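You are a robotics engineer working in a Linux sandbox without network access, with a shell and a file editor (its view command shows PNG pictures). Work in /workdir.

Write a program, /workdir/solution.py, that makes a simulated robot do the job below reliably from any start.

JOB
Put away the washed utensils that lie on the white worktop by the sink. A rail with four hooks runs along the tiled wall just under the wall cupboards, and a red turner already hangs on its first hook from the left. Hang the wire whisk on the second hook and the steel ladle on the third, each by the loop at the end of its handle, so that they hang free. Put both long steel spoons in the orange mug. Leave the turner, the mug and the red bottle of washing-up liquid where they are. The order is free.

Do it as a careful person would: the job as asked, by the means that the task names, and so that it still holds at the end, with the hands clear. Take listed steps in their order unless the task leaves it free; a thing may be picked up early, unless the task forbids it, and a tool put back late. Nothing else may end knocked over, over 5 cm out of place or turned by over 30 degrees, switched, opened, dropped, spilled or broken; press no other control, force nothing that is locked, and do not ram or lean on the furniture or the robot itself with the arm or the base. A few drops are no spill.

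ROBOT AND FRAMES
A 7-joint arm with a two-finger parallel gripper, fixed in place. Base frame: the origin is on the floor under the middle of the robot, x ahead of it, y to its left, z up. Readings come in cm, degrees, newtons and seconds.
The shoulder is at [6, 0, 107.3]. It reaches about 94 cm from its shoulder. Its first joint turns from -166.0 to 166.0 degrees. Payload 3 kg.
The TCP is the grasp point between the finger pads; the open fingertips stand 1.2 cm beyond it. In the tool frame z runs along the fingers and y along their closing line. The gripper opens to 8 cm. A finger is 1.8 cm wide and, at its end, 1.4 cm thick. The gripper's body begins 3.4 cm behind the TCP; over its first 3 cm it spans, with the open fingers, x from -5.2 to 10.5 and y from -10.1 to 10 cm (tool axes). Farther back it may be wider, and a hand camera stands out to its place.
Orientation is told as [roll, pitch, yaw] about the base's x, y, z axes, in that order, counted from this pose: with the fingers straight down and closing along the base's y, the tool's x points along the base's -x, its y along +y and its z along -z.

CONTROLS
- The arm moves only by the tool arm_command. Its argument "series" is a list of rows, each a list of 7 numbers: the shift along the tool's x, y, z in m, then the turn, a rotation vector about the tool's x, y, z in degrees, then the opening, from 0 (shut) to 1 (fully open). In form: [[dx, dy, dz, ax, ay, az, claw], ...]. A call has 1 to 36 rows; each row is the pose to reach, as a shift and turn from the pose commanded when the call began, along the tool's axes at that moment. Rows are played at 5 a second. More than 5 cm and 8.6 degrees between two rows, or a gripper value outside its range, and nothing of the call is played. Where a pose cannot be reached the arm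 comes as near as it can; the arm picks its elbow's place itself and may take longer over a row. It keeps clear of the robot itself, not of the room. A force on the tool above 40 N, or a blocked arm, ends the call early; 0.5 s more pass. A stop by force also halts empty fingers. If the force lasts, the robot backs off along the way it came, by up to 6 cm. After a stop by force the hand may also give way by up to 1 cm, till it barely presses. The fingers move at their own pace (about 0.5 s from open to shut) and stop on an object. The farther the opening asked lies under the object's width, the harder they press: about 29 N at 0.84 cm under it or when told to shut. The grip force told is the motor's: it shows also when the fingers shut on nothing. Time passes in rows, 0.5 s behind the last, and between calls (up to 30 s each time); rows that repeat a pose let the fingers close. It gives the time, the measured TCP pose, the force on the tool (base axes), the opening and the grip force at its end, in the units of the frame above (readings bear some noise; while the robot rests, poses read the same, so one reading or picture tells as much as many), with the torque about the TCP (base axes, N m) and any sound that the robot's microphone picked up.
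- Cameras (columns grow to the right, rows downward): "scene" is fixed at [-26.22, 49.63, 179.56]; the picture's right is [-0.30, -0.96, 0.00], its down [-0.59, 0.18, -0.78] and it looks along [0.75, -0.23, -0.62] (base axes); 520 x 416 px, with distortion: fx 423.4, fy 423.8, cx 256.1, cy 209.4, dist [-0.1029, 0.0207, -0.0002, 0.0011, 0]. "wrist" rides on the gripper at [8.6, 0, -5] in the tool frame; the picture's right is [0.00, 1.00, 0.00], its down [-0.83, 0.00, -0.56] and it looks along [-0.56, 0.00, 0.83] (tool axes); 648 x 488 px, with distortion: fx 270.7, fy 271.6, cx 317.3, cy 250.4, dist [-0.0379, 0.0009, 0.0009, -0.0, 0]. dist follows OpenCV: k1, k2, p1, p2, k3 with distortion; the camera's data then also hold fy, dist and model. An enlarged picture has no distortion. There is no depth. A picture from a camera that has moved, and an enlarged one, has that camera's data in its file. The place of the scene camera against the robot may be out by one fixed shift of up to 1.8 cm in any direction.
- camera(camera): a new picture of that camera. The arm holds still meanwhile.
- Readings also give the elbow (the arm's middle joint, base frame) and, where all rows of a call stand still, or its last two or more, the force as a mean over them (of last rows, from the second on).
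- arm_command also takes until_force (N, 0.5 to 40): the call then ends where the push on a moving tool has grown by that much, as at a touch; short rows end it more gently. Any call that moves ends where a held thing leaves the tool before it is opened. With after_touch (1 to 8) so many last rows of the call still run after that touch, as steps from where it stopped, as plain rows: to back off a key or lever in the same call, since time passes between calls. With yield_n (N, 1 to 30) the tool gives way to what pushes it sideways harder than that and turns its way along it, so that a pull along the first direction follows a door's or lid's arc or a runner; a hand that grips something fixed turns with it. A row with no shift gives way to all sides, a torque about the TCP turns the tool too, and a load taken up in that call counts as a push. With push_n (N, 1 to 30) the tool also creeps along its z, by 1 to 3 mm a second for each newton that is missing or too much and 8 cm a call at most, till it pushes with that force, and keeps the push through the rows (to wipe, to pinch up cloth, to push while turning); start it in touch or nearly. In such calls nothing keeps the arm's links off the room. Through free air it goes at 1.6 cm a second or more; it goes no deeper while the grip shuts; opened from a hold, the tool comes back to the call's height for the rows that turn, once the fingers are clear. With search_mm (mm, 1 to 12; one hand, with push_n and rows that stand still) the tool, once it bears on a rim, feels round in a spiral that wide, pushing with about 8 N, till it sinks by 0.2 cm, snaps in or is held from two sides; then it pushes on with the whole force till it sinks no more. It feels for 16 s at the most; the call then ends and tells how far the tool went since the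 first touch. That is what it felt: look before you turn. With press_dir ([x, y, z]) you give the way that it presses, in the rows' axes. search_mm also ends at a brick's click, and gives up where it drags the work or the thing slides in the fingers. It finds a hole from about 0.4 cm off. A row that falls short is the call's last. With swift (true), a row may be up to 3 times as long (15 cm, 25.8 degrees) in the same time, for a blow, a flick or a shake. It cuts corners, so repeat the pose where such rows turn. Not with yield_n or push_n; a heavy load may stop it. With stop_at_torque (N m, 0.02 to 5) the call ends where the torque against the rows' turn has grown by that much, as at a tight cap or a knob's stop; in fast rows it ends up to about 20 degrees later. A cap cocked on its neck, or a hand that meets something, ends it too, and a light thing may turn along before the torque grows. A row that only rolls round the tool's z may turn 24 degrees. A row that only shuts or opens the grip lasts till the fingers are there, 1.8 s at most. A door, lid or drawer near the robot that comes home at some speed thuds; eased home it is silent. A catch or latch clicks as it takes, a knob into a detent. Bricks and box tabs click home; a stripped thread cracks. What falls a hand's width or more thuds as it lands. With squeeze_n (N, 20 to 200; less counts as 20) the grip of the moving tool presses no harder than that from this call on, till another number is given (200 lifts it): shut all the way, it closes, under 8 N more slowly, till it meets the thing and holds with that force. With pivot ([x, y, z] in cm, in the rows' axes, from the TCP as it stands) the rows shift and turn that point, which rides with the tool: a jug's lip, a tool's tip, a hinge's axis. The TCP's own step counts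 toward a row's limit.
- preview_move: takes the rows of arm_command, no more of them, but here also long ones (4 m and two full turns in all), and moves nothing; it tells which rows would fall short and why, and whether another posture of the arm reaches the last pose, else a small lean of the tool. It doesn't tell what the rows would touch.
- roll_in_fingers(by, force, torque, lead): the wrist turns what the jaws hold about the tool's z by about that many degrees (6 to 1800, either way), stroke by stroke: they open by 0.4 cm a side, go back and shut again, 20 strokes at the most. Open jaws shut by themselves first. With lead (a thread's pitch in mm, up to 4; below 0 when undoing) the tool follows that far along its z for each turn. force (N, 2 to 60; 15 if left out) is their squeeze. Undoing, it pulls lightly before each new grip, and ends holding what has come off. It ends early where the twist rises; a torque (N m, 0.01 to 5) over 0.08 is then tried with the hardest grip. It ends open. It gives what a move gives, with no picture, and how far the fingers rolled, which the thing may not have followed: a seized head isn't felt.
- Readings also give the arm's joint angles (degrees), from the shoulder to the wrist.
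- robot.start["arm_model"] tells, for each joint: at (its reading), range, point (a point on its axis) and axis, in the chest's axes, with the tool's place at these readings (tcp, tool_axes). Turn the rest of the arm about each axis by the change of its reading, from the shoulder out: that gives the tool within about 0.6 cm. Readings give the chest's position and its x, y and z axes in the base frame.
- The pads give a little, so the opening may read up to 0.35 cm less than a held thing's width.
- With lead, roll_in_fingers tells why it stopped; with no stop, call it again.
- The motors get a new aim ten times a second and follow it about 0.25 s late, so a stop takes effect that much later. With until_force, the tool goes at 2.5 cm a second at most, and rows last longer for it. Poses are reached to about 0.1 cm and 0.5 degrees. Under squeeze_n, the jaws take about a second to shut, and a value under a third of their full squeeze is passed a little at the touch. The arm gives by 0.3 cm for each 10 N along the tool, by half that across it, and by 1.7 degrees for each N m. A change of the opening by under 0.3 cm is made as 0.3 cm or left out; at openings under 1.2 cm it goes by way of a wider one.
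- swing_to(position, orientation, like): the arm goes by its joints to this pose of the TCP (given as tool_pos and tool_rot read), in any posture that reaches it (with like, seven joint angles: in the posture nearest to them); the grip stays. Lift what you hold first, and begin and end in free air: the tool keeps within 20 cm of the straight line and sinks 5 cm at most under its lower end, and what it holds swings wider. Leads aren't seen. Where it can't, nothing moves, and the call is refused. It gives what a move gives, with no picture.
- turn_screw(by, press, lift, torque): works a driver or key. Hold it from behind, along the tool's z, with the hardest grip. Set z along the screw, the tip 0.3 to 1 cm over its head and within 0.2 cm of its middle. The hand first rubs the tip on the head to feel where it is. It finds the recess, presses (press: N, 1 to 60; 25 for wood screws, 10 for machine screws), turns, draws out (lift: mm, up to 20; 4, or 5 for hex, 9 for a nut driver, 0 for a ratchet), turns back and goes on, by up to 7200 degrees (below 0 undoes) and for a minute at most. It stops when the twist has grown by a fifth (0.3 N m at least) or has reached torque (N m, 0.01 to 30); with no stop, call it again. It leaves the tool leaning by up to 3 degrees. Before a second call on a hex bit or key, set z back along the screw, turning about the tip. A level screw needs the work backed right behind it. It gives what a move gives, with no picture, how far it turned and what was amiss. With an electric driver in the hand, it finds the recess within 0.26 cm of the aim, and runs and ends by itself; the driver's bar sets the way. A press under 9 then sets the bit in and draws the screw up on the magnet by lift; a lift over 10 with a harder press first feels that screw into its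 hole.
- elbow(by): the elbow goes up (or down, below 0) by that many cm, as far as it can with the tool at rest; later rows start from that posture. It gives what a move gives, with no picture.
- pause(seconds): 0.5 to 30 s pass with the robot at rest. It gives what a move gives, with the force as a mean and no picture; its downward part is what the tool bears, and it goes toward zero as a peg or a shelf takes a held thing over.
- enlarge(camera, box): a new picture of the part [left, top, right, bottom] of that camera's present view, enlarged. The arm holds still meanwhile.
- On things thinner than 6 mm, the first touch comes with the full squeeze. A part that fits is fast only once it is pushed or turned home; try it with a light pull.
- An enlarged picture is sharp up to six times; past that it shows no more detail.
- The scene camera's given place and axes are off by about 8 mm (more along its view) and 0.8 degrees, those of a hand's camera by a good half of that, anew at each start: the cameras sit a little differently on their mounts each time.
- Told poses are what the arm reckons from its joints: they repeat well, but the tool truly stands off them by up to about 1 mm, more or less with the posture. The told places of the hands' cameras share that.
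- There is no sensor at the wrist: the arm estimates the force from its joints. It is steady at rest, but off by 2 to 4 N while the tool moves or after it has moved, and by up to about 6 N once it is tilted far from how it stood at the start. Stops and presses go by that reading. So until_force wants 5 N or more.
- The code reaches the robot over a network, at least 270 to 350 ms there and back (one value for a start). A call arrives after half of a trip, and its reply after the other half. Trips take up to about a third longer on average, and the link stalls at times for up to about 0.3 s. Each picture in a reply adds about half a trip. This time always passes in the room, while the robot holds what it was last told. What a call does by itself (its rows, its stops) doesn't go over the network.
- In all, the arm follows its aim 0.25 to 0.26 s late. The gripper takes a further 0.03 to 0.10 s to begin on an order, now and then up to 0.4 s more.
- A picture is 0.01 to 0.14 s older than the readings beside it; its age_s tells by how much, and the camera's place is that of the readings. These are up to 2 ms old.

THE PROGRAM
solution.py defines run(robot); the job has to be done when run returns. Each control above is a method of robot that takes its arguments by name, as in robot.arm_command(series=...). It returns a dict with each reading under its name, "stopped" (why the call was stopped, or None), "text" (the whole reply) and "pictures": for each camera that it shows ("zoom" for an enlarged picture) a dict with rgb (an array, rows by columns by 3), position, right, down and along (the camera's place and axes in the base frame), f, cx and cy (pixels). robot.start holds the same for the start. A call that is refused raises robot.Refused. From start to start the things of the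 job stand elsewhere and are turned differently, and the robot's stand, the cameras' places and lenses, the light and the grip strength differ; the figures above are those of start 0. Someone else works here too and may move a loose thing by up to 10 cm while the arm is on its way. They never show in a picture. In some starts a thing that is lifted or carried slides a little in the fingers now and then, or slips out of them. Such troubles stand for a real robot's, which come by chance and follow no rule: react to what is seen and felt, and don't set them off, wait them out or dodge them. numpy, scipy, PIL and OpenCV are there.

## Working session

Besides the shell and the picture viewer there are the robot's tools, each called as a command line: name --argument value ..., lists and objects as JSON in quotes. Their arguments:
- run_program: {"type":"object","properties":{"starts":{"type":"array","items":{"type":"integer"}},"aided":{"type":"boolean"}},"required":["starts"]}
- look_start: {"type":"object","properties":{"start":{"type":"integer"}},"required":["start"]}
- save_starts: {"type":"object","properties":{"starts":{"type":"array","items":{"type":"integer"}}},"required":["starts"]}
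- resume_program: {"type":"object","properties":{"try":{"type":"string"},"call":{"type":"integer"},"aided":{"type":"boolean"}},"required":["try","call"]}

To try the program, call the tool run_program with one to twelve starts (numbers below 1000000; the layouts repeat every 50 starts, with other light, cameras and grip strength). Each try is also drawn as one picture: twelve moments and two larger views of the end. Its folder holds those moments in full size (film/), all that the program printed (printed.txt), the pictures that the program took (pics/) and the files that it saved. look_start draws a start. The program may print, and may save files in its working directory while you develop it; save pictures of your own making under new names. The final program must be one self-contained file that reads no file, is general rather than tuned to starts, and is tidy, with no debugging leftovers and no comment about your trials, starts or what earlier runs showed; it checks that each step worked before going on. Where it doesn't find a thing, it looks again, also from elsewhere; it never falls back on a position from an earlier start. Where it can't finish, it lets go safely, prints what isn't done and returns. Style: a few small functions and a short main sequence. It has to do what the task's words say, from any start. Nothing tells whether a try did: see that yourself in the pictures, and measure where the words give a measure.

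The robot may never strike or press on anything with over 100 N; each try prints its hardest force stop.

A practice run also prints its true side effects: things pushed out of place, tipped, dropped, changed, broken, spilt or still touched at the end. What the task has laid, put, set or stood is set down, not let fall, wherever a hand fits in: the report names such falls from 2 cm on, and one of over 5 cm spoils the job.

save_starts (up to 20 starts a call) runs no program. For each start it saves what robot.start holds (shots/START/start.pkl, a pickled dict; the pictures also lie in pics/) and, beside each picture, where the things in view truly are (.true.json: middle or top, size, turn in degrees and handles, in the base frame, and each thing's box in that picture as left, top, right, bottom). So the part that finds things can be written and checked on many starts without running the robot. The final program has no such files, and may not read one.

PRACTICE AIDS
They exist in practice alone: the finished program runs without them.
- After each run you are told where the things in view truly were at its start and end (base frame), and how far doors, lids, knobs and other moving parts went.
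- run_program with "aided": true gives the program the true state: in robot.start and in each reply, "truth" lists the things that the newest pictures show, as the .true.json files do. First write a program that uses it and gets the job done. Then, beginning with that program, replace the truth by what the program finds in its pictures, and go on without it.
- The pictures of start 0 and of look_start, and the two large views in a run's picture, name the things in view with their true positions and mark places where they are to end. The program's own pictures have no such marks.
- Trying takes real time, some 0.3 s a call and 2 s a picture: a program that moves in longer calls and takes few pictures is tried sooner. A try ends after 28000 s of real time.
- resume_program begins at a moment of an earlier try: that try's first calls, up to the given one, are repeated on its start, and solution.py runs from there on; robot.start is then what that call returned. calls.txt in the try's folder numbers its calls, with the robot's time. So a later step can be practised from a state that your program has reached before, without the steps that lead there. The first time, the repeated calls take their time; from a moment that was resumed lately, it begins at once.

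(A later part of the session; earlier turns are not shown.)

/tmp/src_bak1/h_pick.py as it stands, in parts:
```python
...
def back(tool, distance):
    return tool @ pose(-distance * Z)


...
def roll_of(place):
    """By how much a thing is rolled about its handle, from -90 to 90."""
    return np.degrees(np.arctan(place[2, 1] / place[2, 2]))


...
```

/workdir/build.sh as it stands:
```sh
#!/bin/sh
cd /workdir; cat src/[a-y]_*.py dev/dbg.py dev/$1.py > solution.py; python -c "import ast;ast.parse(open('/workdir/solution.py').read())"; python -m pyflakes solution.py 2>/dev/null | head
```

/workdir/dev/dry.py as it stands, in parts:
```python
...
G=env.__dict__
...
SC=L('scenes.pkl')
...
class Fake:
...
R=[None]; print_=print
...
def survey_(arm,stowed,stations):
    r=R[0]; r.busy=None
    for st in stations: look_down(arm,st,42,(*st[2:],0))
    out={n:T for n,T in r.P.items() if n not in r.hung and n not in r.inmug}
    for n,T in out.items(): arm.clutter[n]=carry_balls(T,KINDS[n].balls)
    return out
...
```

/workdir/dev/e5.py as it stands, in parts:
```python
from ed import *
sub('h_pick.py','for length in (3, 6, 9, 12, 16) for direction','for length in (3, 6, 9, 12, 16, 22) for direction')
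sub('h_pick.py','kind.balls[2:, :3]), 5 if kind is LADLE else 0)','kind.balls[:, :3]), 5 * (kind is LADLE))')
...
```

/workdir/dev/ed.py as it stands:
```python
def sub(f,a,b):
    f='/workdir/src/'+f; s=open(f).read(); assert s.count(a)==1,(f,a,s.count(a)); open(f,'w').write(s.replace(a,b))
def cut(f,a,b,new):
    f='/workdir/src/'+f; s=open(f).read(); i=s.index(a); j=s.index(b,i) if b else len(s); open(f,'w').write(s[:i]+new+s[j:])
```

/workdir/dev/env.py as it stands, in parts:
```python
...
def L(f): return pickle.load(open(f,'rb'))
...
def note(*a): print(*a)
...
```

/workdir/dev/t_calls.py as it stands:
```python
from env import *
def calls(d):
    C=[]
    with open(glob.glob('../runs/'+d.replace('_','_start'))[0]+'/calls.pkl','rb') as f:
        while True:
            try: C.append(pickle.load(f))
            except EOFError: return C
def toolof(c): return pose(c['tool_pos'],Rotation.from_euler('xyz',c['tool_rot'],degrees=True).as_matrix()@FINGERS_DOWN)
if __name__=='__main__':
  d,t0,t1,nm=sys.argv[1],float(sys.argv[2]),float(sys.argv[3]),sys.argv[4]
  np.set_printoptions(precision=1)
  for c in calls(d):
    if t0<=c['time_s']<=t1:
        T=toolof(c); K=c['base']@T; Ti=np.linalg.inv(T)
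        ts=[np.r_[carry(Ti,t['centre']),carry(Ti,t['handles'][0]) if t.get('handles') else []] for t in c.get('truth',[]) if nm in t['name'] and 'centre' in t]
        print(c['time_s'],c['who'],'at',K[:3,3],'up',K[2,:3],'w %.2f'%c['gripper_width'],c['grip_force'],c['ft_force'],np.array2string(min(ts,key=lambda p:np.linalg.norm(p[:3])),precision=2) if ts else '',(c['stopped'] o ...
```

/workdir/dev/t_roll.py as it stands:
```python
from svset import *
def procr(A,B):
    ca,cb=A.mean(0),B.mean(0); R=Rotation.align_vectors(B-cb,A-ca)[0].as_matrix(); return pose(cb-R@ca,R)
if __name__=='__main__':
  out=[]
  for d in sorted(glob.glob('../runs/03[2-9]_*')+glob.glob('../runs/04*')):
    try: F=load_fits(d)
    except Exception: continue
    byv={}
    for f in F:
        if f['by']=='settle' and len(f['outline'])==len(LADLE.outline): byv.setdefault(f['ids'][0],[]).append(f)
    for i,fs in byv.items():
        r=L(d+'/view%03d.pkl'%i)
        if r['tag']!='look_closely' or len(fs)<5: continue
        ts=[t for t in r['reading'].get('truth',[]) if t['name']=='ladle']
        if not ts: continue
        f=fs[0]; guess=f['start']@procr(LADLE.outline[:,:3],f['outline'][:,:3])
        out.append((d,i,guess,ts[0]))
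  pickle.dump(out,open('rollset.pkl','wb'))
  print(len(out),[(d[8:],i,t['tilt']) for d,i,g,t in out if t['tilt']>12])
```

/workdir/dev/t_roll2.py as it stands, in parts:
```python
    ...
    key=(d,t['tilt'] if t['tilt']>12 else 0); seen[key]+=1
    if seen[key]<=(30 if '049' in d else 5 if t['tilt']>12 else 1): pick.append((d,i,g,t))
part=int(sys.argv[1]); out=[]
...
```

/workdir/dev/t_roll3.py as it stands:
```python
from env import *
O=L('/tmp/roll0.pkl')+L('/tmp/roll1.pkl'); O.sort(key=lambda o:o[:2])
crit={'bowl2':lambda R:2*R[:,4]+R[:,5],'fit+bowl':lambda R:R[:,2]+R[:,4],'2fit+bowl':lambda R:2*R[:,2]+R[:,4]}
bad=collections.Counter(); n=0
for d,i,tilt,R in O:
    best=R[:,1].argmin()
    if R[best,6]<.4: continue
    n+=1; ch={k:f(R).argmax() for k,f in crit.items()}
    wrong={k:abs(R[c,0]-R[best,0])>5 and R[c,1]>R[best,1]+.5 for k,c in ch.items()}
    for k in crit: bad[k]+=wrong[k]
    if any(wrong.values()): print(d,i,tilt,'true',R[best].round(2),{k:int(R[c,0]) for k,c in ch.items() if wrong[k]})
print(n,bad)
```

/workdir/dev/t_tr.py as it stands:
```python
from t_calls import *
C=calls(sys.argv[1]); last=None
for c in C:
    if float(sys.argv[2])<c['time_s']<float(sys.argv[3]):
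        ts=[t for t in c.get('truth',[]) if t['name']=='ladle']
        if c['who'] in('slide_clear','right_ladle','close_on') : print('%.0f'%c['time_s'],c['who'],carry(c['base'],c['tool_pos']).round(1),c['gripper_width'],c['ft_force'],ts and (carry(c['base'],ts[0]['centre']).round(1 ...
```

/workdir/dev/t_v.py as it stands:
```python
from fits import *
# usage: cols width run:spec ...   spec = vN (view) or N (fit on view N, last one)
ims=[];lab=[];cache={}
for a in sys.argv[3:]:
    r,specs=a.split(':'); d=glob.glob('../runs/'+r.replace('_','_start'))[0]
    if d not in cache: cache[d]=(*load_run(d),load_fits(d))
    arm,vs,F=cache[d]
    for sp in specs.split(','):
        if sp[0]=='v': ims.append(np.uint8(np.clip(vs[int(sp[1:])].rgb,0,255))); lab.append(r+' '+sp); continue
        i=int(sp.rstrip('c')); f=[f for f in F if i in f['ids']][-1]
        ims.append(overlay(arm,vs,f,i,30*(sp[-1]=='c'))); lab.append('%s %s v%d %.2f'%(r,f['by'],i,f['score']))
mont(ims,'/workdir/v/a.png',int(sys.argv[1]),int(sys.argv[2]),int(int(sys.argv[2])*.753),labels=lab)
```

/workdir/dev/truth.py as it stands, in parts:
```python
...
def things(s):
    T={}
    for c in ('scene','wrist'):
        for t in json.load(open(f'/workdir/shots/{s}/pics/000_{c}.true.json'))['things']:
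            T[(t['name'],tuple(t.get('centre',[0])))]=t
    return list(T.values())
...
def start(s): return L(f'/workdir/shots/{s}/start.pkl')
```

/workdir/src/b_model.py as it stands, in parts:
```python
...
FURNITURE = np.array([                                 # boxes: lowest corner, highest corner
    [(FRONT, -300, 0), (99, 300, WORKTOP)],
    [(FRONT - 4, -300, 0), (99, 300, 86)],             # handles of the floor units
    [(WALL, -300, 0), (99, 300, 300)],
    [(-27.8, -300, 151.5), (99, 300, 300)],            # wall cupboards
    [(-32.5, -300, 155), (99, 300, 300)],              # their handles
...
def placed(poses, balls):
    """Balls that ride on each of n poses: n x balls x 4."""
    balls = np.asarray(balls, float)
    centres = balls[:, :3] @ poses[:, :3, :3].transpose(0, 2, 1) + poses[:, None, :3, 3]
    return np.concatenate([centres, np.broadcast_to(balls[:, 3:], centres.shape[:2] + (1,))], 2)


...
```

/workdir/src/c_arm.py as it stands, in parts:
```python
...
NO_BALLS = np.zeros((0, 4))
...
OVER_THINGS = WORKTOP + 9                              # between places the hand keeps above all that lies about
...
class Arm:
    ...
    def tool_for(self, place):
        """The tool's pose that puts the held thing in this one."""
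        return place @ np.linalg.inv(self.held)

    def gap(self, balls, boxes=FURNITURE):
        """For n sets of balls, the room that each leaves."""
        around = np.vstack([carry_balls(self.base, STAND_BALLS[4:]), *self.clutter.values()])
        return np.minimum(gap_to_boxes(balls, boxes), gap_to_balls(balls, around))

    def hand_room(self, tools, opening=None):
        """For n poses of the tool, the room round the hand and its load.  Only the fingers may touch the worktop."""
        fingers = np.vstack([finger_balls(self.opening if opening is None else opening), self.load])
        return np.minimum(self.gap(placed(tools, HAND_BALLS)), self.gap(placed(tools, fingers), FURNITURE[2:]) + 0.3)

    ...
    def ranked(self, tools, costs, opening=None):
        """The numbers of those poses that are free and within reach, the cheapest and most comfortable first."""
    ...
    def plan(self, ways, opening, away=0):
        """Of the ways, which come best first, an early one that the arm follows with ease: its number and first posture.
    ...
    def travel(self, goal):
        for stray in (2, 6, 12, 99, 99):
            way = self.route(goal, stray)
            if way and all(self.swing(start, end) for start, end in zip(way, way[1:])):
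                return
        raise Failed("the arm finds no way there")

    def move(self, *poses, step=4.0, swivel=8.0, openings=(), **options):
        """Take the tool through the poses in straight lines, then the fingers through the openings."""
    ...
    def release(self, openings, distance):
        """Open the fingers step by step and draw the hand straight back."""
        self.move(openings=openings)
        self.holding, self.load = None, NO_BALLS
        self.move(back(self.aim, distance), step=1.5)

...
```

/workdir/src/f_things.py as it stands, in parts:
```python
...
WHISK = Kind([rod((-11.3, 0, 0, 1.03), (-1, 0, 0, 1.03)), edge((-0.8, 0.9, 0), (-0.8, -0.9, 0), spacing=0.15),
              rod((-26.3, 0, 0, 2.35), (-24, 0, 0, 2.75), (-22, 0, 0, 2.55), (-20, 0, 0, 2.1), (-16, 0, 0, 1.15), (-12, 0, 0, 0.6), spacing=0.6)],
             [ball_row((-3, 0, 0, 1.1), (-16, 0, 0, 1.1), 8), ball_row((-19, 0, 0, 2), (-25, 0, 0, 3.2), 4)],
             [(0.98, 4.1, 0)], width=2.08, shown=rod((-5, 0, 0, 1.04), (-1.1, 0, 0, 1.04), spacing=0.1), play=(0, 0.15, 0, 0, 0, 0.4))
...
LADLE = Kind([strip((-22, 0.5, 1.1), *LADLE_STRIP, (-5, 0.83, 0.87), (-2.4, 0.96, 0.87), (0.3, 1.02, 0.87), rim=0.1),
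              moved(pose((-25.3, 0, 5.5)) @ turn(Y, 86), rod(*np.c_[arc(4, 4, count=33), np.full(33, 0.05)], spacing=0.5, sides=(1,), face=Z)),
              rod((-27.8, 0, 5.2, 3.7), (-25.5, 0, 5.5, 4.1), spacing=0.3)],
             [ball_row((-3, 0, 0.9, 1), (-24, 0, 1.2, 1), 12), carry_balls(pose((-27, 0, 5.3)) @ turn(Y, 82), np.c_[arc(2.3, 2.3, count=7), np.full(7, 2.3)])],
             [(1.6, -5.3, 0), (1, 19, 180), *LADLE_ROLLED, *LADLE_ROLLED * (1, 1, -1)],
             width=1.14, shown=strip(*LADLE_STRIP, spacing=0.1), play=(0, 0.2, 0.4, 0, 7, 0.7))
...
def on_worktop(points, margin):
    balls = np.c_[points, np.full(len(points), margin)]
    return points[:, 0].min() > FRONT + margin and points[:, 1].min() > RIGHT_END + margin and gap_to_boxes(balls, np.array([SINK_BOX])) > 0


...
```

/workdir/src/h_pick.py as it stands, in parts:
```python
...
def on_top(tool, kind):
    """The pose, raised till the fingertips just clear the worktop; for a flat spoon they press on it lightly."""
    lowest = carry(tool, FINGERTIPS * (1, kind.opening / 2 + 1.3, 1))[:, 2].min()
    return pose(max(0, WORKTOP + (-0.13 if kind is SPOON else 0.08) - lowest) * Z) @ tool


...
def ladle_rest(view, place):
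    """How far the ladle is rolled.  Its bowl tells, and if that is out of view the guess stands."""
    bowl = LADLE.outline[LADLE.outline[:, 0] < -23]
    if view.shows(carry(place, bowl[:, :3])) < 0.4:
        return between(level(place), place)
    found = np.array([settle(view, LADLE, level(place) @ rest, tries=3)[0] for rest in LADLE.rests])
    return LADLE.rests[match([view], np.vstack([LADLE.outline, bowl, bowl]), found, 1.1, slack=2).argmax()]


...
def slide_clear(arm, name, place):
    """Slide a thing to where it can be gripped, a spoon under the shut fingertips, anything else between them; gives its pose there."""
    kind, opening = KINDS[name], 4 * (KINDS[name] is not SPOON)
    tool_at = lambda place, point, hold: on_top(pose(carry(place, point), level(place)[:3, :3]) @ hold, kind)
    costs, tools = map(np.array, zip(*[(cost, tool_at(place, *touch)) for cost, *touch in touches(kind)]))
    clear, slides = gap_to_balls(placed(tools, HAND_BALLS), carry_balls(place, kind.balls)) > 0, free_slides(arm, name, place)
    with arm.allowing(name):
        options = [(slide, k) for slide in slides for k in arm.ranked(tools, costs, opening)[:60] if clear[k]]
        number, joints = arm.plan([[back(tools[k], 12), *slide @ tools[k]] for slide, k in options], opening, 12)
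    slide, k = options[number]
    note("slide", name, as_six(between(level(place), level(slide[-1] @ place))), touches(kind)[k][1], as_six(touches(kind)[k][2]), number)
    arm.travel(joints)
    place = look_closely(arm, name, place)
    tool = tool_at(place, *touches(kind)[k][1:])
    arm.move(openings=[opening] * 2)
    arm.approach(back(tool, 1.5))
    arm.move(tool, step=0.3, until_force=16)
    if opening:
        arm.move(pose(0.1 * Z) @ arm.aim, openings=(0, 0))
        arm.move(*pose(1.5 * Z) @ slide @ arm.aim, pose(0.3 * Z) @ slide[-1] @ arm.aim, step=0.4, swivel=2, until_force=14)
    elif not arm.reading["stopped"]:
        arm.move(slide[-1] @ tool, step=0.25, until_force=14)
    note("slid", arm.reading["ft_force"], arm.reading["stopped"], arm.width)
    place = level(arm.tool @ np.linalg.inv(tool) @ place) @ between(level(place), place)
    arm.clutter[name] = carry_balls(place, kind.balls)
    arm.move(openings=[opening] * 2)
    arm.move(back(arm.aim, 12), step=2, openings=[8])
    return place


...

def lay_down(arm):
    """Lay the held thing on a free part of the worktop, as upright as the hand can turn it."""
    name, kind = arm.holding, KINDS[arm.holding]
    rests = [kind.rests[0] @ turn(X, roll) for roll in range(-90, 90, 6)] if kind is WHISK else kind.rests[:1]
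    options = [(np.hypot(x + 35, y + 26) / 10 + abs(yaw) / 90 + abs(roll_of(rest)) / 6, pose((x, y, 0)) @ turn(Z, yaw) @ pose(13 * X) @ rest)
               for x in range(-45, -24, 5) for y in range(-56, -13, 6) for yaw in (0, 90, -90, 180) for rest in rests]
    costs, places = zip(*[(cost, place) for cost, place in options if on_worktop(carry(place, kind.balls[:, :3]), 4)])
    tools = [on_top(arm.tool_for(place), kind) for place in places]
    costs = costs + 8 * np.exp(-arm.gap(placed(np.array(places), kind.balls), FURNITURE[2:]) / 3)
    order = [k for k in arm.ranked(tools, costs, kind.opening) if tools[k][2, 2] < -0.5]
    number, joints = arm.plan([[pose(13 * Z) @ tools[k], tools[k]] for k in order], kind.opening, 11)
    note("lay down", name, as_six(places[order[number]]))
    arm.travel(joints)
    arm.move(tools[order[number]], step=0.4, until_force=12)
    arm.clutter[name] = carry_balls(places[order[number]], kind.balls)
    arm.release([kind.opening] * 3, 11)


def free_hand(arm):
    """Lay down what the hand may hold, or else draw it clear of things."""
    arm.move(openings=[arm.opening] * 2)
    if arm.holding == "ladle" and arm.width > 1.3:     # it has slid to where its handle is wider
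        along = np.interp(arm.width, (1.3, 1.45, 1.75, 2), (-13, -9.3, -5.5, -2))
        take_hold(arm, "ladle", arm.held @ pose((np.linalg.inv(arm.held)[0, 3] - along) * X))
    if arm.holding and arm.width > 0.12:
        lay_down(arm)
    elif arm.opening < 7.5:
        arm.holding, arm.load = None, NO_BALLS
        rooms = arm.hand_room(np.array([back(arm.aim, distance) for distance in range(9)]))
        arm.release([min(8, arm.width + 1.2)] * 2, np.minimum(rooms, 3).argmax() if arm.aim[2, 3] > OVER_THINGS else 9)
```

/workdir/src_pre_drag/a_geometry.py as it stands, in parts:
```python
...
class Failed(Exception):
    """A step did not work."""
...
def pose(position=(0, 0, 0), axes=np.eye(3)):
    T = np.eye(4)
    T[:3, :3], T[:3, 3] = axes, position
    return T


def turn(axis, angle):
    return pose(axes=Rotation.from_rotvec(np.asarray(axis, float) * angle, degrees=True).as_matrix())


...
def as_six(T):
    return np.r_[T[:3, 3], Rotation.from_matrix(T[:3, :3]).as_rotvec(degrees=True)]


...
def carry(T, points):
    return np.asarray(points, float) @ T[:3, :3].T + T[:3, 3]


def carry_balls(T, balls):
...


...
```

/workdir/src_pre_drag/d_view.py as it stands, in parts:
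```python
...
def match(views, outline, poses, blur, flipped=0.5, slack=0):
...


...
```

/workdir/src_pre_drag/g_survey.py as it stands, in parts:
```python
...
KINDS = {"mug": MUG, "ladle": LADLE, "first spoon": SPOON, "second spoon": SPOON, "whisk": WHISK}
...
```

```bash
cd /workdir; cut -c1-190 runs/051_start108/log.txt | sed -n '61,75p'; cd dev; ./py t_tr.py 051_108 1432 1470 | cut -c1-200; ./py t_tr.py 051_108 1618 1700 | cut -c1-200;  ./py t_calls.py 051_108 1858 1900 ladle | cut -c1-220
```

```text
[1893/1007]    TRUE in hand lay_down [-8.37  3.5   0.74 -3.07  0.3   0.6 ] [-0.01  0.08  0.22  0.02  0.13  0.32]
[1902/1023]    TRUE in hand lay_down [-8.43  3.51  0.41 -3.18  0.27  0.37] [-0.06  0.01 -0.34 -0.11 -0.03 -0.22]
[1904/1025]    TRUE in hand lay_down [-8.59  3.01  1.77 -3.75  1.16 -1.63] [-0.17 -0.5   1.37 -0.57  0.89 -2.01]
[1916/1044] hangs whisk 0.67 40
[1919/1050] hangs ladle 0.07 41
[1934/1073] hangs ladle 0.21 42
[1955/1119] spot mug 0.53 [-40.42 -68.26] 116.45
[1955/1129] spot ladle 0.09 [-16.53 -91.75] -7.50
[1955/1140] spot ladle 0.09 [-16.53 -91.75] -7.50
[1955/1145] spot first spoon 0.45 [-39.7  -70.83] 86.79
[1955/1151] spot second spoon 0.48 [-39.75 -70.79] 87.08
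[1992/1219] stands 1.09 -135.25 [-0.56 -0.24  0.82 -0.    2.1   1.54] 48
[1992/1219]    truth ladle [-70.38 -45.97   3.4 ] 70.00 60
[2005/1241] hangs whisk 0.65 49
[2030/1291] spot mug 0.74 [-40.33 -68.45] 113.53
1434 slide_clear [-39.   -4.4 104.3] 8.01 [-2.0, 0.8, 1.0] (array([-37.4,  -3.1,  95.1]), array([-38.7,   2.5,  92.8]), 32) 
1441 slide_clear [-39.   -4.3 104.3] 3.99 [-1.7, 0.4, 1.5] (array([-37.4,  -3.1,  95.1]), array([-38.7,   2.5,  92.8]), 32) 
1447 slide_clear [-39.   -4.8  93.8] 3.99 [-0.9, 0.3, 2.5] (array([-37.4,  -3.1,  95.1]), array([-38.7,   2.5,  92.8]), 32) 
1449 slide_clear [-39.   -4.8  92.5] 3.99 [-2.5, -0.6, 8.0] (array([-37.4,  -3.1,  95.1]), array([-38.7,   2.5,  92.8]), 32) 
1450 slide_clear [-38.8  -4.7  92.8] 0.45 [1.5, 1.5, 9.4] (array([-35.3,  -2.7,  92.2]), array([-38.3,   2.4,  90.5]), 85) 
1459 slide_clear [-38.3 -15.2  94.3] 1.5 [3.1, 1.7, 1.8] (array([-35.3, -12.2,  93.6]), array([-39.4,  -7.6,  92.8]), 91) stopped in row 36: the force on the tool changed b
1461 slide_clear [-38.4 -15.2  94.4] 4.05 [-0.2, 1.0, 1.2] (array([-35.1, -12.1,  93.5]), array([-39.3,  -7.5,  92.7]), 93) 
1464 slide_clear [-38.6 -15.2 106.2] 8.01 [0.3, 1.3, 1.2] (array([-35.1, -12.1,  93.5]), array([-39.3,  -7.5,  92.7]), 93) 
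1620 slide_clear [-37.5 -17.8 105.2] 8.01 [-1.0, 0.7, 0.9] (array([-35.1, -12. ,  93.5]), array([-39.2,  -7.4,  92.7]), 93) 
1628 slide_clear [-37.5 -17.8 105.2] 3.99 [-1.0, 0.7, 0.8] (array([-35.1, -12. ,  93.5]), array([-39.2,  -7.4,  92.7]), 93) 
1633 slide_clear [-37.5 -17.7  94.6] 3.99 [0.0, 0.2, 3.5] (array([-35.1, -12. ,  93.5]), array([-39.2,  -7.4,  92.7]), 93) 
1636 slide_clear [-37.5 -17.7  93.2] 3.99 [0.4, -0.3, 3.0] (array([-35.1, -12. ,  93.5]), array([-39.2,  -7.4,  92.7]), 93) 
1637 slide_clear [-37.5 -17.7  93.3] 0.33 [0.2, -0.4, 2.4] (array([-34.9, -12.1,  93.5]), array([-38.8,  -7.4,  92.7]), 93) 
1644 slide_clear [-39.9 -23.5  93.6] 0.33 [0.1, 0.9, 1.6] (array([-40.6, -17.4,  93.8]), array([-46.4, -15.4,  93.2]), 94) 
1646 slide_clear [-39.9 -23.5  93.6] 4.05 [-0.2, 0.9, 1.9] (array([-40.6, -17.5,  93.7]), array([-46.4, -15.4,  93.1]), 93) 
1648 slide_clear [-39.9 -23.5 105.6] 8.01 [-0.4, 0.0, -0.6] (array([-40.6, -17.5,  93.7]), array([-46.4, -15.4,  93.1]), 93) 
1659 right_ladle [-45.9 -15.6 103. ] 8.01 [-0.6, -0.2, 2.0] (array([-40.6, -17.5,  93.7]), array([-46.4, -15.4,  93.1]), 93) 
1661 right_ladle [-45.9 -15.6 103. ] 0.0 [-0.7, -0.4, 2.1] (array([-40.6, -17.5,  93.7]), array([-46.4, -15.4,  93.1]), 93) 
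1664 right_ladle [-45.8 -15.6  96. ] 0.0 [0.3, -0.4, 2.7] (array([-40.6, -17.5,  93.7]), array([-46.4, -15.4,  93.1]), 93) 
1671 right_ladle [-47.7 -17.   94.3] 0.0 [1.5, 0.2, 1.7] (array([-43.1, -19.8,  95. ]), array([-47.7, -16.3,  92.7]), 34) 
1674 right_ladle [-47.7 -17.   95.3] 0.0 [-0.1, 0.4, -0.2] (array([-43.1, -19.8,  95. ]), array([-47.8, -16.4,  92.7]), 32) 
1676 right_ladle [-48.2 -16.4 106.3] 7.98 [-0.4, 0.6, -0.2] (array([-43.1, -19.8,  95. ]), array([-47.8, -16.4,  92.7]), 32) 
1684 right_ladle [-48.  -16.6 102.3] 7.98 [-0.8, 1.7, 2.6] (array([-43.1, -19.8,  95. ]), array([-47.8, -16.4,  92.7]), 32) 
1686 right_ladle [-48.  -16.6 102.3] 0.0 [-0.7, 1.6, 2.6] (array([-43.1, -19.8,  95. ]), array([-47.8, -16.4,  92.7]), 32) 
1689 right_ladle [-47.9 -16.6  95.3] 0.0 [-0.1, 0.9, 2.4] (array([-43.1, -19.8,  95. ]), array([-47.8, -16.4,  92.7]), 32) 
1694 right_ladle [-48.8 -17.3  94.1] 0.0 [0.7, 1.5, 11.9] (array([-44.3, -20.9,  95.3]), array([-48.3, -16.8,  92.7]), 11) 
1696 right_ladle [-48.8 -17.3  94.8] 0.0 [1.2, 0.6, 0.0] (array([-44.4, -20.9,  95.3]), array([-48.3, -16.8,  92.7]), 11) 
1698 right_ladle [-49.4 -16.6 105.7] 8.01 [-0.6, -1.0, -0.2] (array([-44.4, -20.9,  95.3]), array([-48.3, -16.8,  92.7]), 11) 
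1859.1 come_to_hook at [-42.3 -26.8 107.5] up [ 0.4 -0.  -0.9] w 1.11 27.7 [-0.4, 0.3, -3.6] [ 4.69  0.54 -2.9  10.19  0.09 -0.06] 
1860.6 come_to_hook at [-40.6 -27.6 112. ] up [ 0.7 -0.1 -0.7] w 1.11 27.5 [0.3, 0.4, -2.4] [ 4.71  0.53 -2.91 10.17  0.08 -0.  ] 
1862.2 come_to_hook at [-40.  -28.1 113.1] up [ 0.9 -0.3 -0.3] w 1.11 28.0 [0.0, -0.4, -3.3] [ 4.73  0.55 -2.95 10.26  0.14 -0.08] 
1863.7 come_to_hook at [-39.  -32.4 115.8] up [ 0.9 -0.4  0.1] w 1.11 27.9 [0.6, -0.2, -2.4] [ 4.78  0.52 -2.97 10.29  0.12 -0.08] 
1869.2 come_to_hook at [-13.3 -10.1 129.8] up [ 0.9 -0.4  0.1] w 0.36 27.9 [0.4, -0.6, -2.8] [-8.35  3.42  0.52 -3.09  0.17  0.28] 
1871.3 free_hand at [-13.2  -9.9 129.7] up [ 0.9 -0.4  0.1] w 0.36 27.7 [-0.1, -1.6, -2.3] [-8.39  3.49  0.44 -3.09  0.1   0.3 ] 
1872.8 lay_down at [-14.6  -9.5 127.6] up [ 1.  -0.2 -0.1] w 0.36 27.7 [1.5, -0.8, -0.9] [-8.41  3.41  0.49 -3.16  0.2   0.36] 
1874.4 lay_down at [-16.2  -9.8 125.4] up [ 1.   0.1 -0.2] w 0.36 27.6 [0.7, -0.9, -1.1] [-8.42  3.43  0.52 -3.21  0.1   0.31] 
1876.0 lay_down at [-18.  -10.5 123.4] up [ 0.9  0.4 -0.3] w 0.36 27.9 [1.1, -0.6, -0.5] [-8.47  3.37  0.46 -3.15  0.15  0.3 ] 
1877.5 lay_down at [-20.  -11.6 121.6] up [ 0.7  0.6 -0.4] w 0.36 27.8 [1.8, -0.6, -1.1] [-8.48  3.4   0.48 -3.25  0.07  0.33] 
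1878.9 lay_down at [-22.1 -12.9 119.8] up [ 0.5  0.7 -0.5] w 0.36 27.8 [0.8, -0.1, -1.8] [-8.47  3.39  0.54 -3.23  0.04  0.37] 
1880.4 lay_down at [-24.3 -14.4 118.2] up [ 0.2  0.7 -0.6] w 0.36 27.7 [0.4, -0.1, -1.6] [-8.48  3.3   0.6  -3.17  0.03  0.37] 
1882.0 lay_down at [-26.5 -16.1 116.7] up [ 0.   0.7 -0.7] w 0.36 27.8 [1.8, 0.8, -1.1] [-8.42  3.3   0.57 -3.15  0.04  0.39] 
1883.5 lay_down at [-28.7 -17.9 115.3] up [-0.2  0.6 -0.8] w 0.36 27.7 [1.8, 0.7, -1.0] [-8.4   3.28  0.54 -3.05  0.02  0.44] 
1885.1 lay_down at [-30.8 -19.6 114. ] up [-0.3  0.4 -0.8] w 0.36 27.8 [1.4, 1.0, -0.8] [-8.35  3.28  0.6  -3.03  0.07  0.38] 
1886.6 lay_down at [-32.8 -21.2 112.8] up [-0.4  0.3 -0.9] w 0.36 28.2 [0.3, 1.1, -0.3] [-8.29  3.33  0.58 -3.03  0.05  0.41] 
1888.5 lay_down at [-36.5 -24.1 110.4] up [-0.3 -0.  -1. ] w 0.36 28.0 [1.2, 1.3, 0.0] [-8.28  3.45  0.68 -3.03  0.18  0.44] 
1890.0 lay_down at [-37.9 -25.1 109.2] up [-0.2 -0.1 -1. ] w 0.36 28.1 [0.3, 0.1, 0.2] [-8.33  3.5   0.7  -3.05  0.19  0.49] 
1891.5 lay_down at [-39.3 -25.8 108.1] up [-0.1 -0.1 -1. ] w 0.36 28.2 [0.5, 0.2, -0.2] [-8.41  3.51  0.74 -3.12  0.21  0.52] 
1893.1 lay_down at [-40.3 -26.1 106.9] up [ 0.  -0.1 -1. ] w 0.36 28.1 [-0.1, 0.3, 0.4] [-8.37  3.5   0.74 -3.07  0.3   0.6 ] 
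1894.6 lay_down at [-41.2 -26.1 105.7] up [ 0.1 -0.  -1. ] w 0.36 28.3 [0.4, -1.0, 0.3] [-8.46  3.54  0.77 -3.19  0.22  0.49] 
```

```bash
cd /workdir/dev; ./py t_v.py 2 800 051_108:12,27,v39,36
```

```text
(no output)
```

View /workdir/v/a.png

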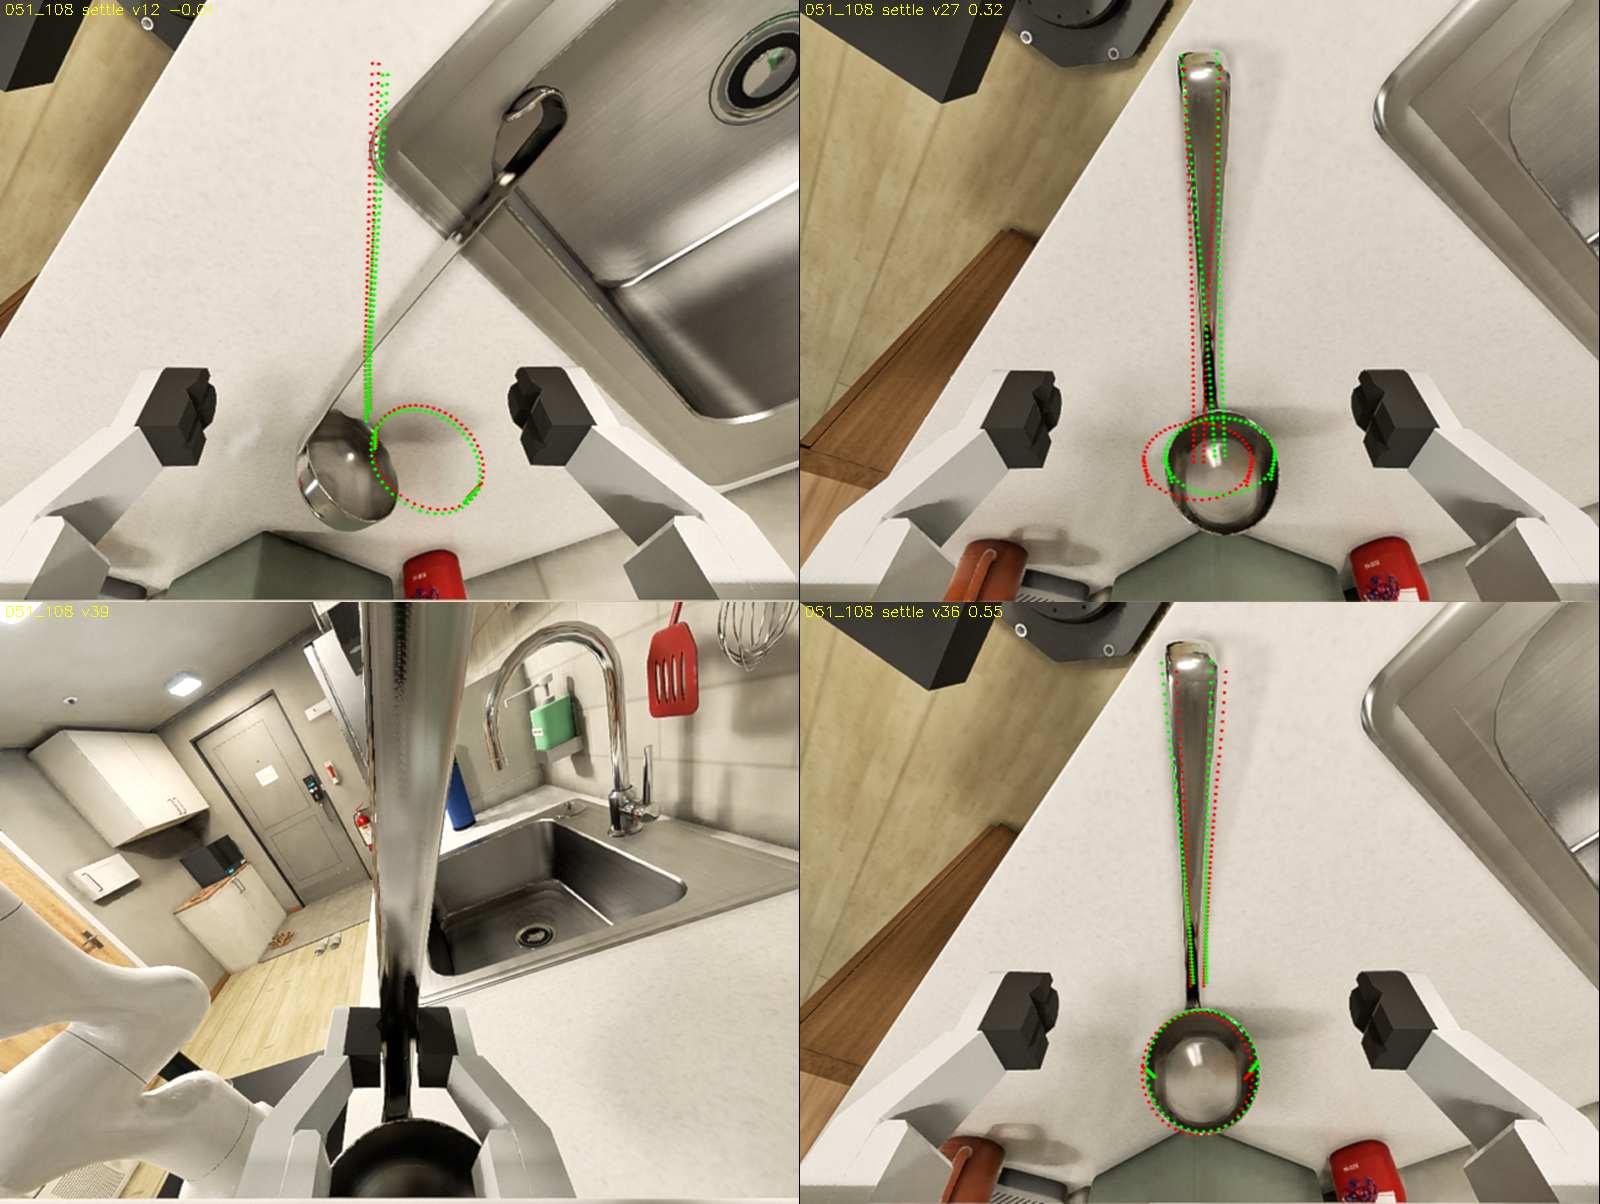

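```bash
cd /workdir/dev; ./py t_roll.py > /dev/null; sed -i "s/30 if '049' in d else/30 if d[8:11] in('049','050','051') else/; s/glob.glob('..\/runs\/04\*')/glob.glob('..\/runs\/0[45]*')/" t_roll2.py t_roll.py; ./py t_roll.py >/dev/null; (./py t_roll2.py 0 & ./py t_roll2.py 1; wait); sed -i "s/^crit=.*/crit={k:(lambda R,k=k:(2*R[:,4]+R[:,5])\/3-k*abs(R[:,0])) for k in (0,.0005,.001,.002)}/" t_roll3.py; ./py t_roll3.py
```

```text
037_start67 29 125 true [-115.      3.12    0.72    0.65    0.69    0.94    0.96    0.55] {0.002: -84}
037_start67 39 125 true [-115.      2.94    0.66    0.63    0.71    0.91    1.      0.46] {0: -84, 0.0005: -84, 0.001: -84, 0.002: -84}
040_start71 22 0 true [84.    2.96  0.18  0.28  0.58  0.26  0.81  0.4 ] {0: 29, 0.0005: 29, 0.001: 29, 0.002: 0}
048_start102 22 1 true [150.     4.23   0.11   0.39   0.55   0.54   1.     0.14] {0: 29, 0.0005: 29, 0.001: 29, 0.002: 29}
048_start110 95 53 true [-84.     1.75   0.59   0.58   0.68   0.8    0.93   0.38] {0.001: -29, 0.002: -29}
050_start108 16 56 true [54.    1.46  0.55  0.62  0.88  0.58  1.    0.5 ] {0: 29, 0.0005: 29, 0.001: 29, 0.002: 29}
050_start108 18 56 true [54.    1.46  0.52  0.51  0.91  0.6   1.    0.5 ] {0: 29, 0.0005: 29, 0.001: 29, 0.002: 29}
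051_start108 12 93 true [84.    1.5   0.24  0.54  0.57  0.74  0.88  0.44] {0.002: 53}
051_start108 25 93 true [115.     0.83   0.42   0.46   0.77   0.47   1.     0.34] {0: 84, 0.0005: 84, 0.001: 84, 0.002: 84}
051_start108 27 11 true [0.   1.21 0.59 0.6  0.28 1.06 0.82 0.21] {0: 180}
126 Counter({0.002: np.int64(9), 0: np.int64(7), 0.001: np.int64(7), 0.0005: np.int64(6)})
```

```bash
cd /workdir/dev; cat > e6.py <<'E'
from ed import *
sub('h_pick.py','''    return LADLE.rests[match([view], np.vstack([LADLE.outline, bowl, bowl]), found, 1.1, slack=2).argmax()]
''','''    scores = match([view], np.vstack([LADLE.outline, bowl, bowl]), found, 1.1, slack=2)
    return LADLE.rests[np.argmax(scores - [abs(roll_of(rest)) / 2000 for rest in LADLE.rests])]
''')
sub('h_pick.py','''        arm.move(*pose(1.5 * Z) @ slide @ arm.aim, pose(0.3 * Z) @ slide[-1] @ arm.aim, step=0.4, swivel=2, until_force=14)
''','''        arm.move(*pose(3 * Z) @ slide @ arm.aim, step=0.4, swivel=2, until_force=14)
        arm.move(pose(((tool - arm.aim)[2, 3] + 0.5) * Z) @ arm.aim, step=0.3, until_force=10)
''')
cut('h_pick.py','def lay_down','','''def lay_down(arm, doubt):
    """Lay the held thing on a free part of the worktop, with room for it to have slid by that share of the way to its end."""
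    name, kind = arm.holding, KINDS[arm.holding]
    balls = np.vstack([kind.balls, kind.balls + (doubt * np.linalg.inv(arm.held)[0, 3], 0, 0, 0)])
    arm.load, middle = carry_balls(arm.held, balls[balls[:, 0] < -5]), pose(-balls[:, 0].min() / 2 * X)
    rests = [kind.rests[0] @ turn(X, roll) for roll in range(-90, 90, 6)] if kind is WHISK else kind.rests[:1]
    options = [(np.hypot(x + 35, y + 26) / 10 + abs(yaw) / 90 + abs(roll_of(rest)) / 6, pose((x, y, 0)) @ turn(Z, yaw) @ middle @ rest)
               for x in range(-45, -24, 4) for y in range(-56, -13, 5) for yaw in range(-135, 181, 45) for rest in rests]
    costs, places = zip(*[(cost, place) for cost, place in options if on_worktop(carry(place, balls[:, :3]), 4)])
    tools = [on_top(arm.tool_for(place), kind) for place in places]
    costs = costs + 8 * np.exp(-arm.gap(placed(np.array(places), balls), FURNITURE[2:]) / 3)
    order = [k for k in arm.ranked(tools, costs, kind.opening) if tools[k][2, 2] < -0.5]
    number, joints = arm.plan([[pose(13 * Z) @ tools[k], tools[k]] for k in order], kind.opening, 11)
    note("lay down", name, doubt, as_six(places[order[number]]))
    arm.travel(joints)
    arm.move(tools[order[number]], step=0.4, until_force=12)
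    arm.clutter[name] = carry_balls(places[order[number]], balls)
    arm.release([kind.opening] * 3, 11)


def free_hand(arm):
    """Lay down what the hand may hold, or else draw it clear of things."""
    arm.move(openings=[arm.opening] * 2)
    for doubt in (1, 0.5, 0):
        if arm.holding and arm.width > 0.12:
            with contextlib.suppress(Failed):
                return lay_down(arm, doubt)
    if arm.holding and arm.width > 0.12:
        raise Failed(f"the {arm.holding} can't be laid down")
    if arm.opening < 7.5:
        arm.holding, arm.load = None, NO_BALLS
        rooms = arm.hand_room(np.array([back(arm.aim, distance) for distance in range(9)]))
        arm.release([min(8, arm.width + 1.2)] * 2, np.minimum(rooms, 3).argmax() if arm.aim[2, 3] > OVER_THINGS else 9)
''')
E
./py e6.py; cat > t_lay.py <<'E'
"""dry: a failure at the hook or mug, then laying down"""
from dry import *
import dry
what=sys.argv[1]
class Stop(Exception): pass
sh=dry.see_held_
def failing(arm):
    w=sys._getframe(1).f_code.co_name
    if arm.holding.split()[-1]==what and w in('thread_ladle','lower_loop','stand_in_mug'): raise Failed('test')
G['see_held']=failing
def stock(arm,stowed,st):
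    if any('lay down' in l for l in R[0].log): raise Stop
    return survey_(arm,stowed,st)
G['take_stock']=stock
def note2(*a):
    if a[0] in('FAILED','lay down'): R[0].log.append(' '.join(str(np.round(x)) if isinstance(x,np.ndarray) else str(x) for x in a))
G['note']=note2
for s in range(int(sys.argv[2]),int(sys.argv[3]),int(sys.argv[4])):
    P=dict(SC[s][1]); G['RANDOM']=np.random.default_rng(0); t0=time.time()
    if len(P)<5: continue
    P['whisk']=P['whisk']@turn(X,17)
    R[0]=r=Fake(L(f'/workdir/shots/{s}/start.pkl'),SC[s][0],P)
    try: G['run'](r)
    except Stop: pass
    print(s,'%ds'%(time.time()-t0),{k:round(float(v),1) for k,v in r.worst.items() if v<0},r.log,flush=True)
E
(./py t_lay.py ladle 0 40 2 > /tmp/l1.txt 2>&1 & (./py t_lay.py whisk 1 40 4; ./py t_lay.py spoon 3 40 6) > /tmp/l2.txt 2>&1; wait); cat /tmp/l1.txt /tmp/l2.txt | cut -c1-200
```

```text
Still running in the background as job /tmp/bash_jobs.1000/ad25113ba3f0 (pid 7403).
```

```bash
sleep 120; cat /tmp/l1.txt /tmp/l2.txt | cut -c1-200
```

```text
0 50s {} ['FAILED test', 'lay down ladle 1 [ -2. -21.  93.   0.  -5.   0.]']
2 45s {} ['FAILED test', 'lay down ladle 1 [ -2. -21.  93.   0.  -5.   0.]']
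4 42s {} ['FAILED test', 'lay down ladle 1 [ -2. -16.  93.   0.  -5.   0.]']
6 47s {} ['FAILED test', 'lay down ladle 1 [ -2. -21.  93.   0.  -5.   0.]']
8 33s {} ['FAILED test', 'lay down ladle 1 [ -2. -21.  93.   0.  -5.   0.]']
10 61s {'free_hand': -0.0, 'swing_to': -0.0} ['FAILED test', 'lay down ladle 1 [ -2. -16.  93.   0.  -5.   0.]']
12 34s {} ['FAILED test', 'lay down ladle 1 [ -2. -16.  93.   0.  -5.   0.]']
14 54s {} ['FAILED test', 'lay down ladle 1 [ -2. -21.  93.   0.  -5.   0.]']
16 42s {'free_hand': -2.5, 'swing_to': -2.5} ['FAILED test', 'lay down ladle 1 [ -2. -16.  93.   0.  -5.   0.]']
18 15s {} ['FAILED test', 'lay down ladle 1 [ -2. -21.  93.   0.  -5.   0.]']
20 40s {} ['FAILED test', 'lay down ladle 1 [ -2. -16.  93.   0.  -5.   0.]']
22 32s {} ['FAILED test', 'lay down ladle 1 [ -2. -16.  93.   0.  -5.   0.]']
24 17s {} ['FAILED test', 'lay down ladle 1 [ -2. -21.  93.   0.  -5.   0.]']
26 39s {'free_hand': -4.0, 'swing_to': -4.0} ['FAILED test', 'lay down ladle 1 [ -2. -16.  93.   0.  -5.   0.]']
28 20s {} ['FAILED test', 'lay down ladle 1 [ -2. -16.  93.   0.  -5.   0.]']
30 47s {} ['FAILED test', 'lay down ladle 1 [ -2. -16.  93.   0.  -5.   0.]']
32 38s {} ['FAILED test', 'lay down ladle 1 [ -2. -16.  93.   0.  -5.   0.]']
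34 13s {} ['short in pick', 'FAILED the arm stopped: short of its aim', 'lay down whisk 1 [-42. -16.  92.  -6.   0. 180.]']
36 41s {} ['FAILED test', 'lay down ladle 1 [ -2. -16.  93.   0.  -5.   0.]']
38 48s {'free_hand': -0.8, 'swing_to': -0.8} ['FAILED test', 'lay down ladle 1 [ -2. -16.  93.   0.  -5.   0.]']
1 21s {} ['FAILED test', 'lay down whisk 1 [ -8. -16.  92.   0.   4.   0.]']
5 14s {} ['FAILED test', 'lay down whisk 1 [ -8. -16.  92.   0.   4.   0.]']
9 15s {} ['FAILED test', 'lay down whisk 1 [-16. -16.  92.   0.   4.   0.]']
13 21s {} ['FAILED test', 'lay down whisk 1 [ -8. -16.  92.   0.   4.   0.]']
17 18s {} ['FAILED test', 'lay down whisk 1 [ -8. -16.  92.   0.   4.   0.]']
21 15s {} ['FAILED test', 'lay down whisk 1 [ -8. -16.  92.   0.   4.   0.]']
25 14s {} ['FAILED test', 'lay down whisk 1 [ -8. -16.  92.   0.   4.   0.]']
29 16s {} ['FAILED test', 'lay down whisk 1 [ -8. -16.  92.   0.   4.   0.]']
33 12s {} ['FAILED test', 'lay down whisk 1 [ -8. -16.  92.   0.   4.   0.]']
37 18s {} ['FAILED test', 'lay down whisk 1 [ -8. -16.  92.   0.   4.   0.]']
3 24s {} ['FAILED test', 'lay down first spoon 1 [-24. -21.  91.   0.   1.   0.]']
9 21s {} ['FAILED test', 'lay down first spoon 1 [-20. -26.  91.   0.   1.   0.]']
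15 23s {} ['FAILED test', 'lay down second spoon 1 [-24. -26.  91.   0.   1.   0.]']
21 27s {} ['FAILED test', 'lay down first spoon 1 [-24. -21.  91.   0.   1.   0.]']
27 32s {} ['FAILED test', 'lay down first spoon 1 [-20. -16.  91.   0.   1.   0.]']
33 54s {} ['FAILED test', 'lay down first spoon 1 [-24. -26.  91.   0.   1.   0.]']
39 32s {} ['FAILED test', 'lay down first spoon 1 [-20. -21.  91.   0.   1.   0.]']
```

```bash
cd /workdir/dev; cat > e7.py <<'E'
from ed import *
cut('h_pick.py','    for doubt in (1, 0.5, 0):','    if arm.opening < 7.5:','''    if arm.holding and arm.width > 0.12:
        try:
            lay_down(arm, 1)
        except Failed:
            lay_down(arm, 0)
''')
sub('h_pick.py','    if arm.opening < 7.5:','    elif arm.opening < 7.5:')
E
./py e7.py; sed -n '/^def free_hand/,$p' ../src/h_pick.py; ./py dry.py 3 4 | cut -c1-150; cd ..; ./build.sh full; cp -r src src_052
```

```text
def free_hand(arm):
    """Lay down what the hand may hold, or else draw it clear of things."""
    arm.move(openings=[arm.opening] * 2)
    if arm.holding and arm.width > 0.12:
        try:
            lay_down(arm, 1)
        except Failed:
            lay_down(arm, 0)
    elif arm.opening < 7.5:
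        arm.holding, arm.load = None, NO_BALLS
        rooms = arm.hand_room(np.array([back(arm.aim, distance) for distance in range(9)]))
        arm.release([min(8, arm.width + 1.2)] * 2, np.minimum(rooms, 3).argmax() if arm.aim[2, 3] > OVER_THINGS else 9)
3  28s 243 calls OK {} ['lead 7', 'lead 7', 'slide second spoon']
```

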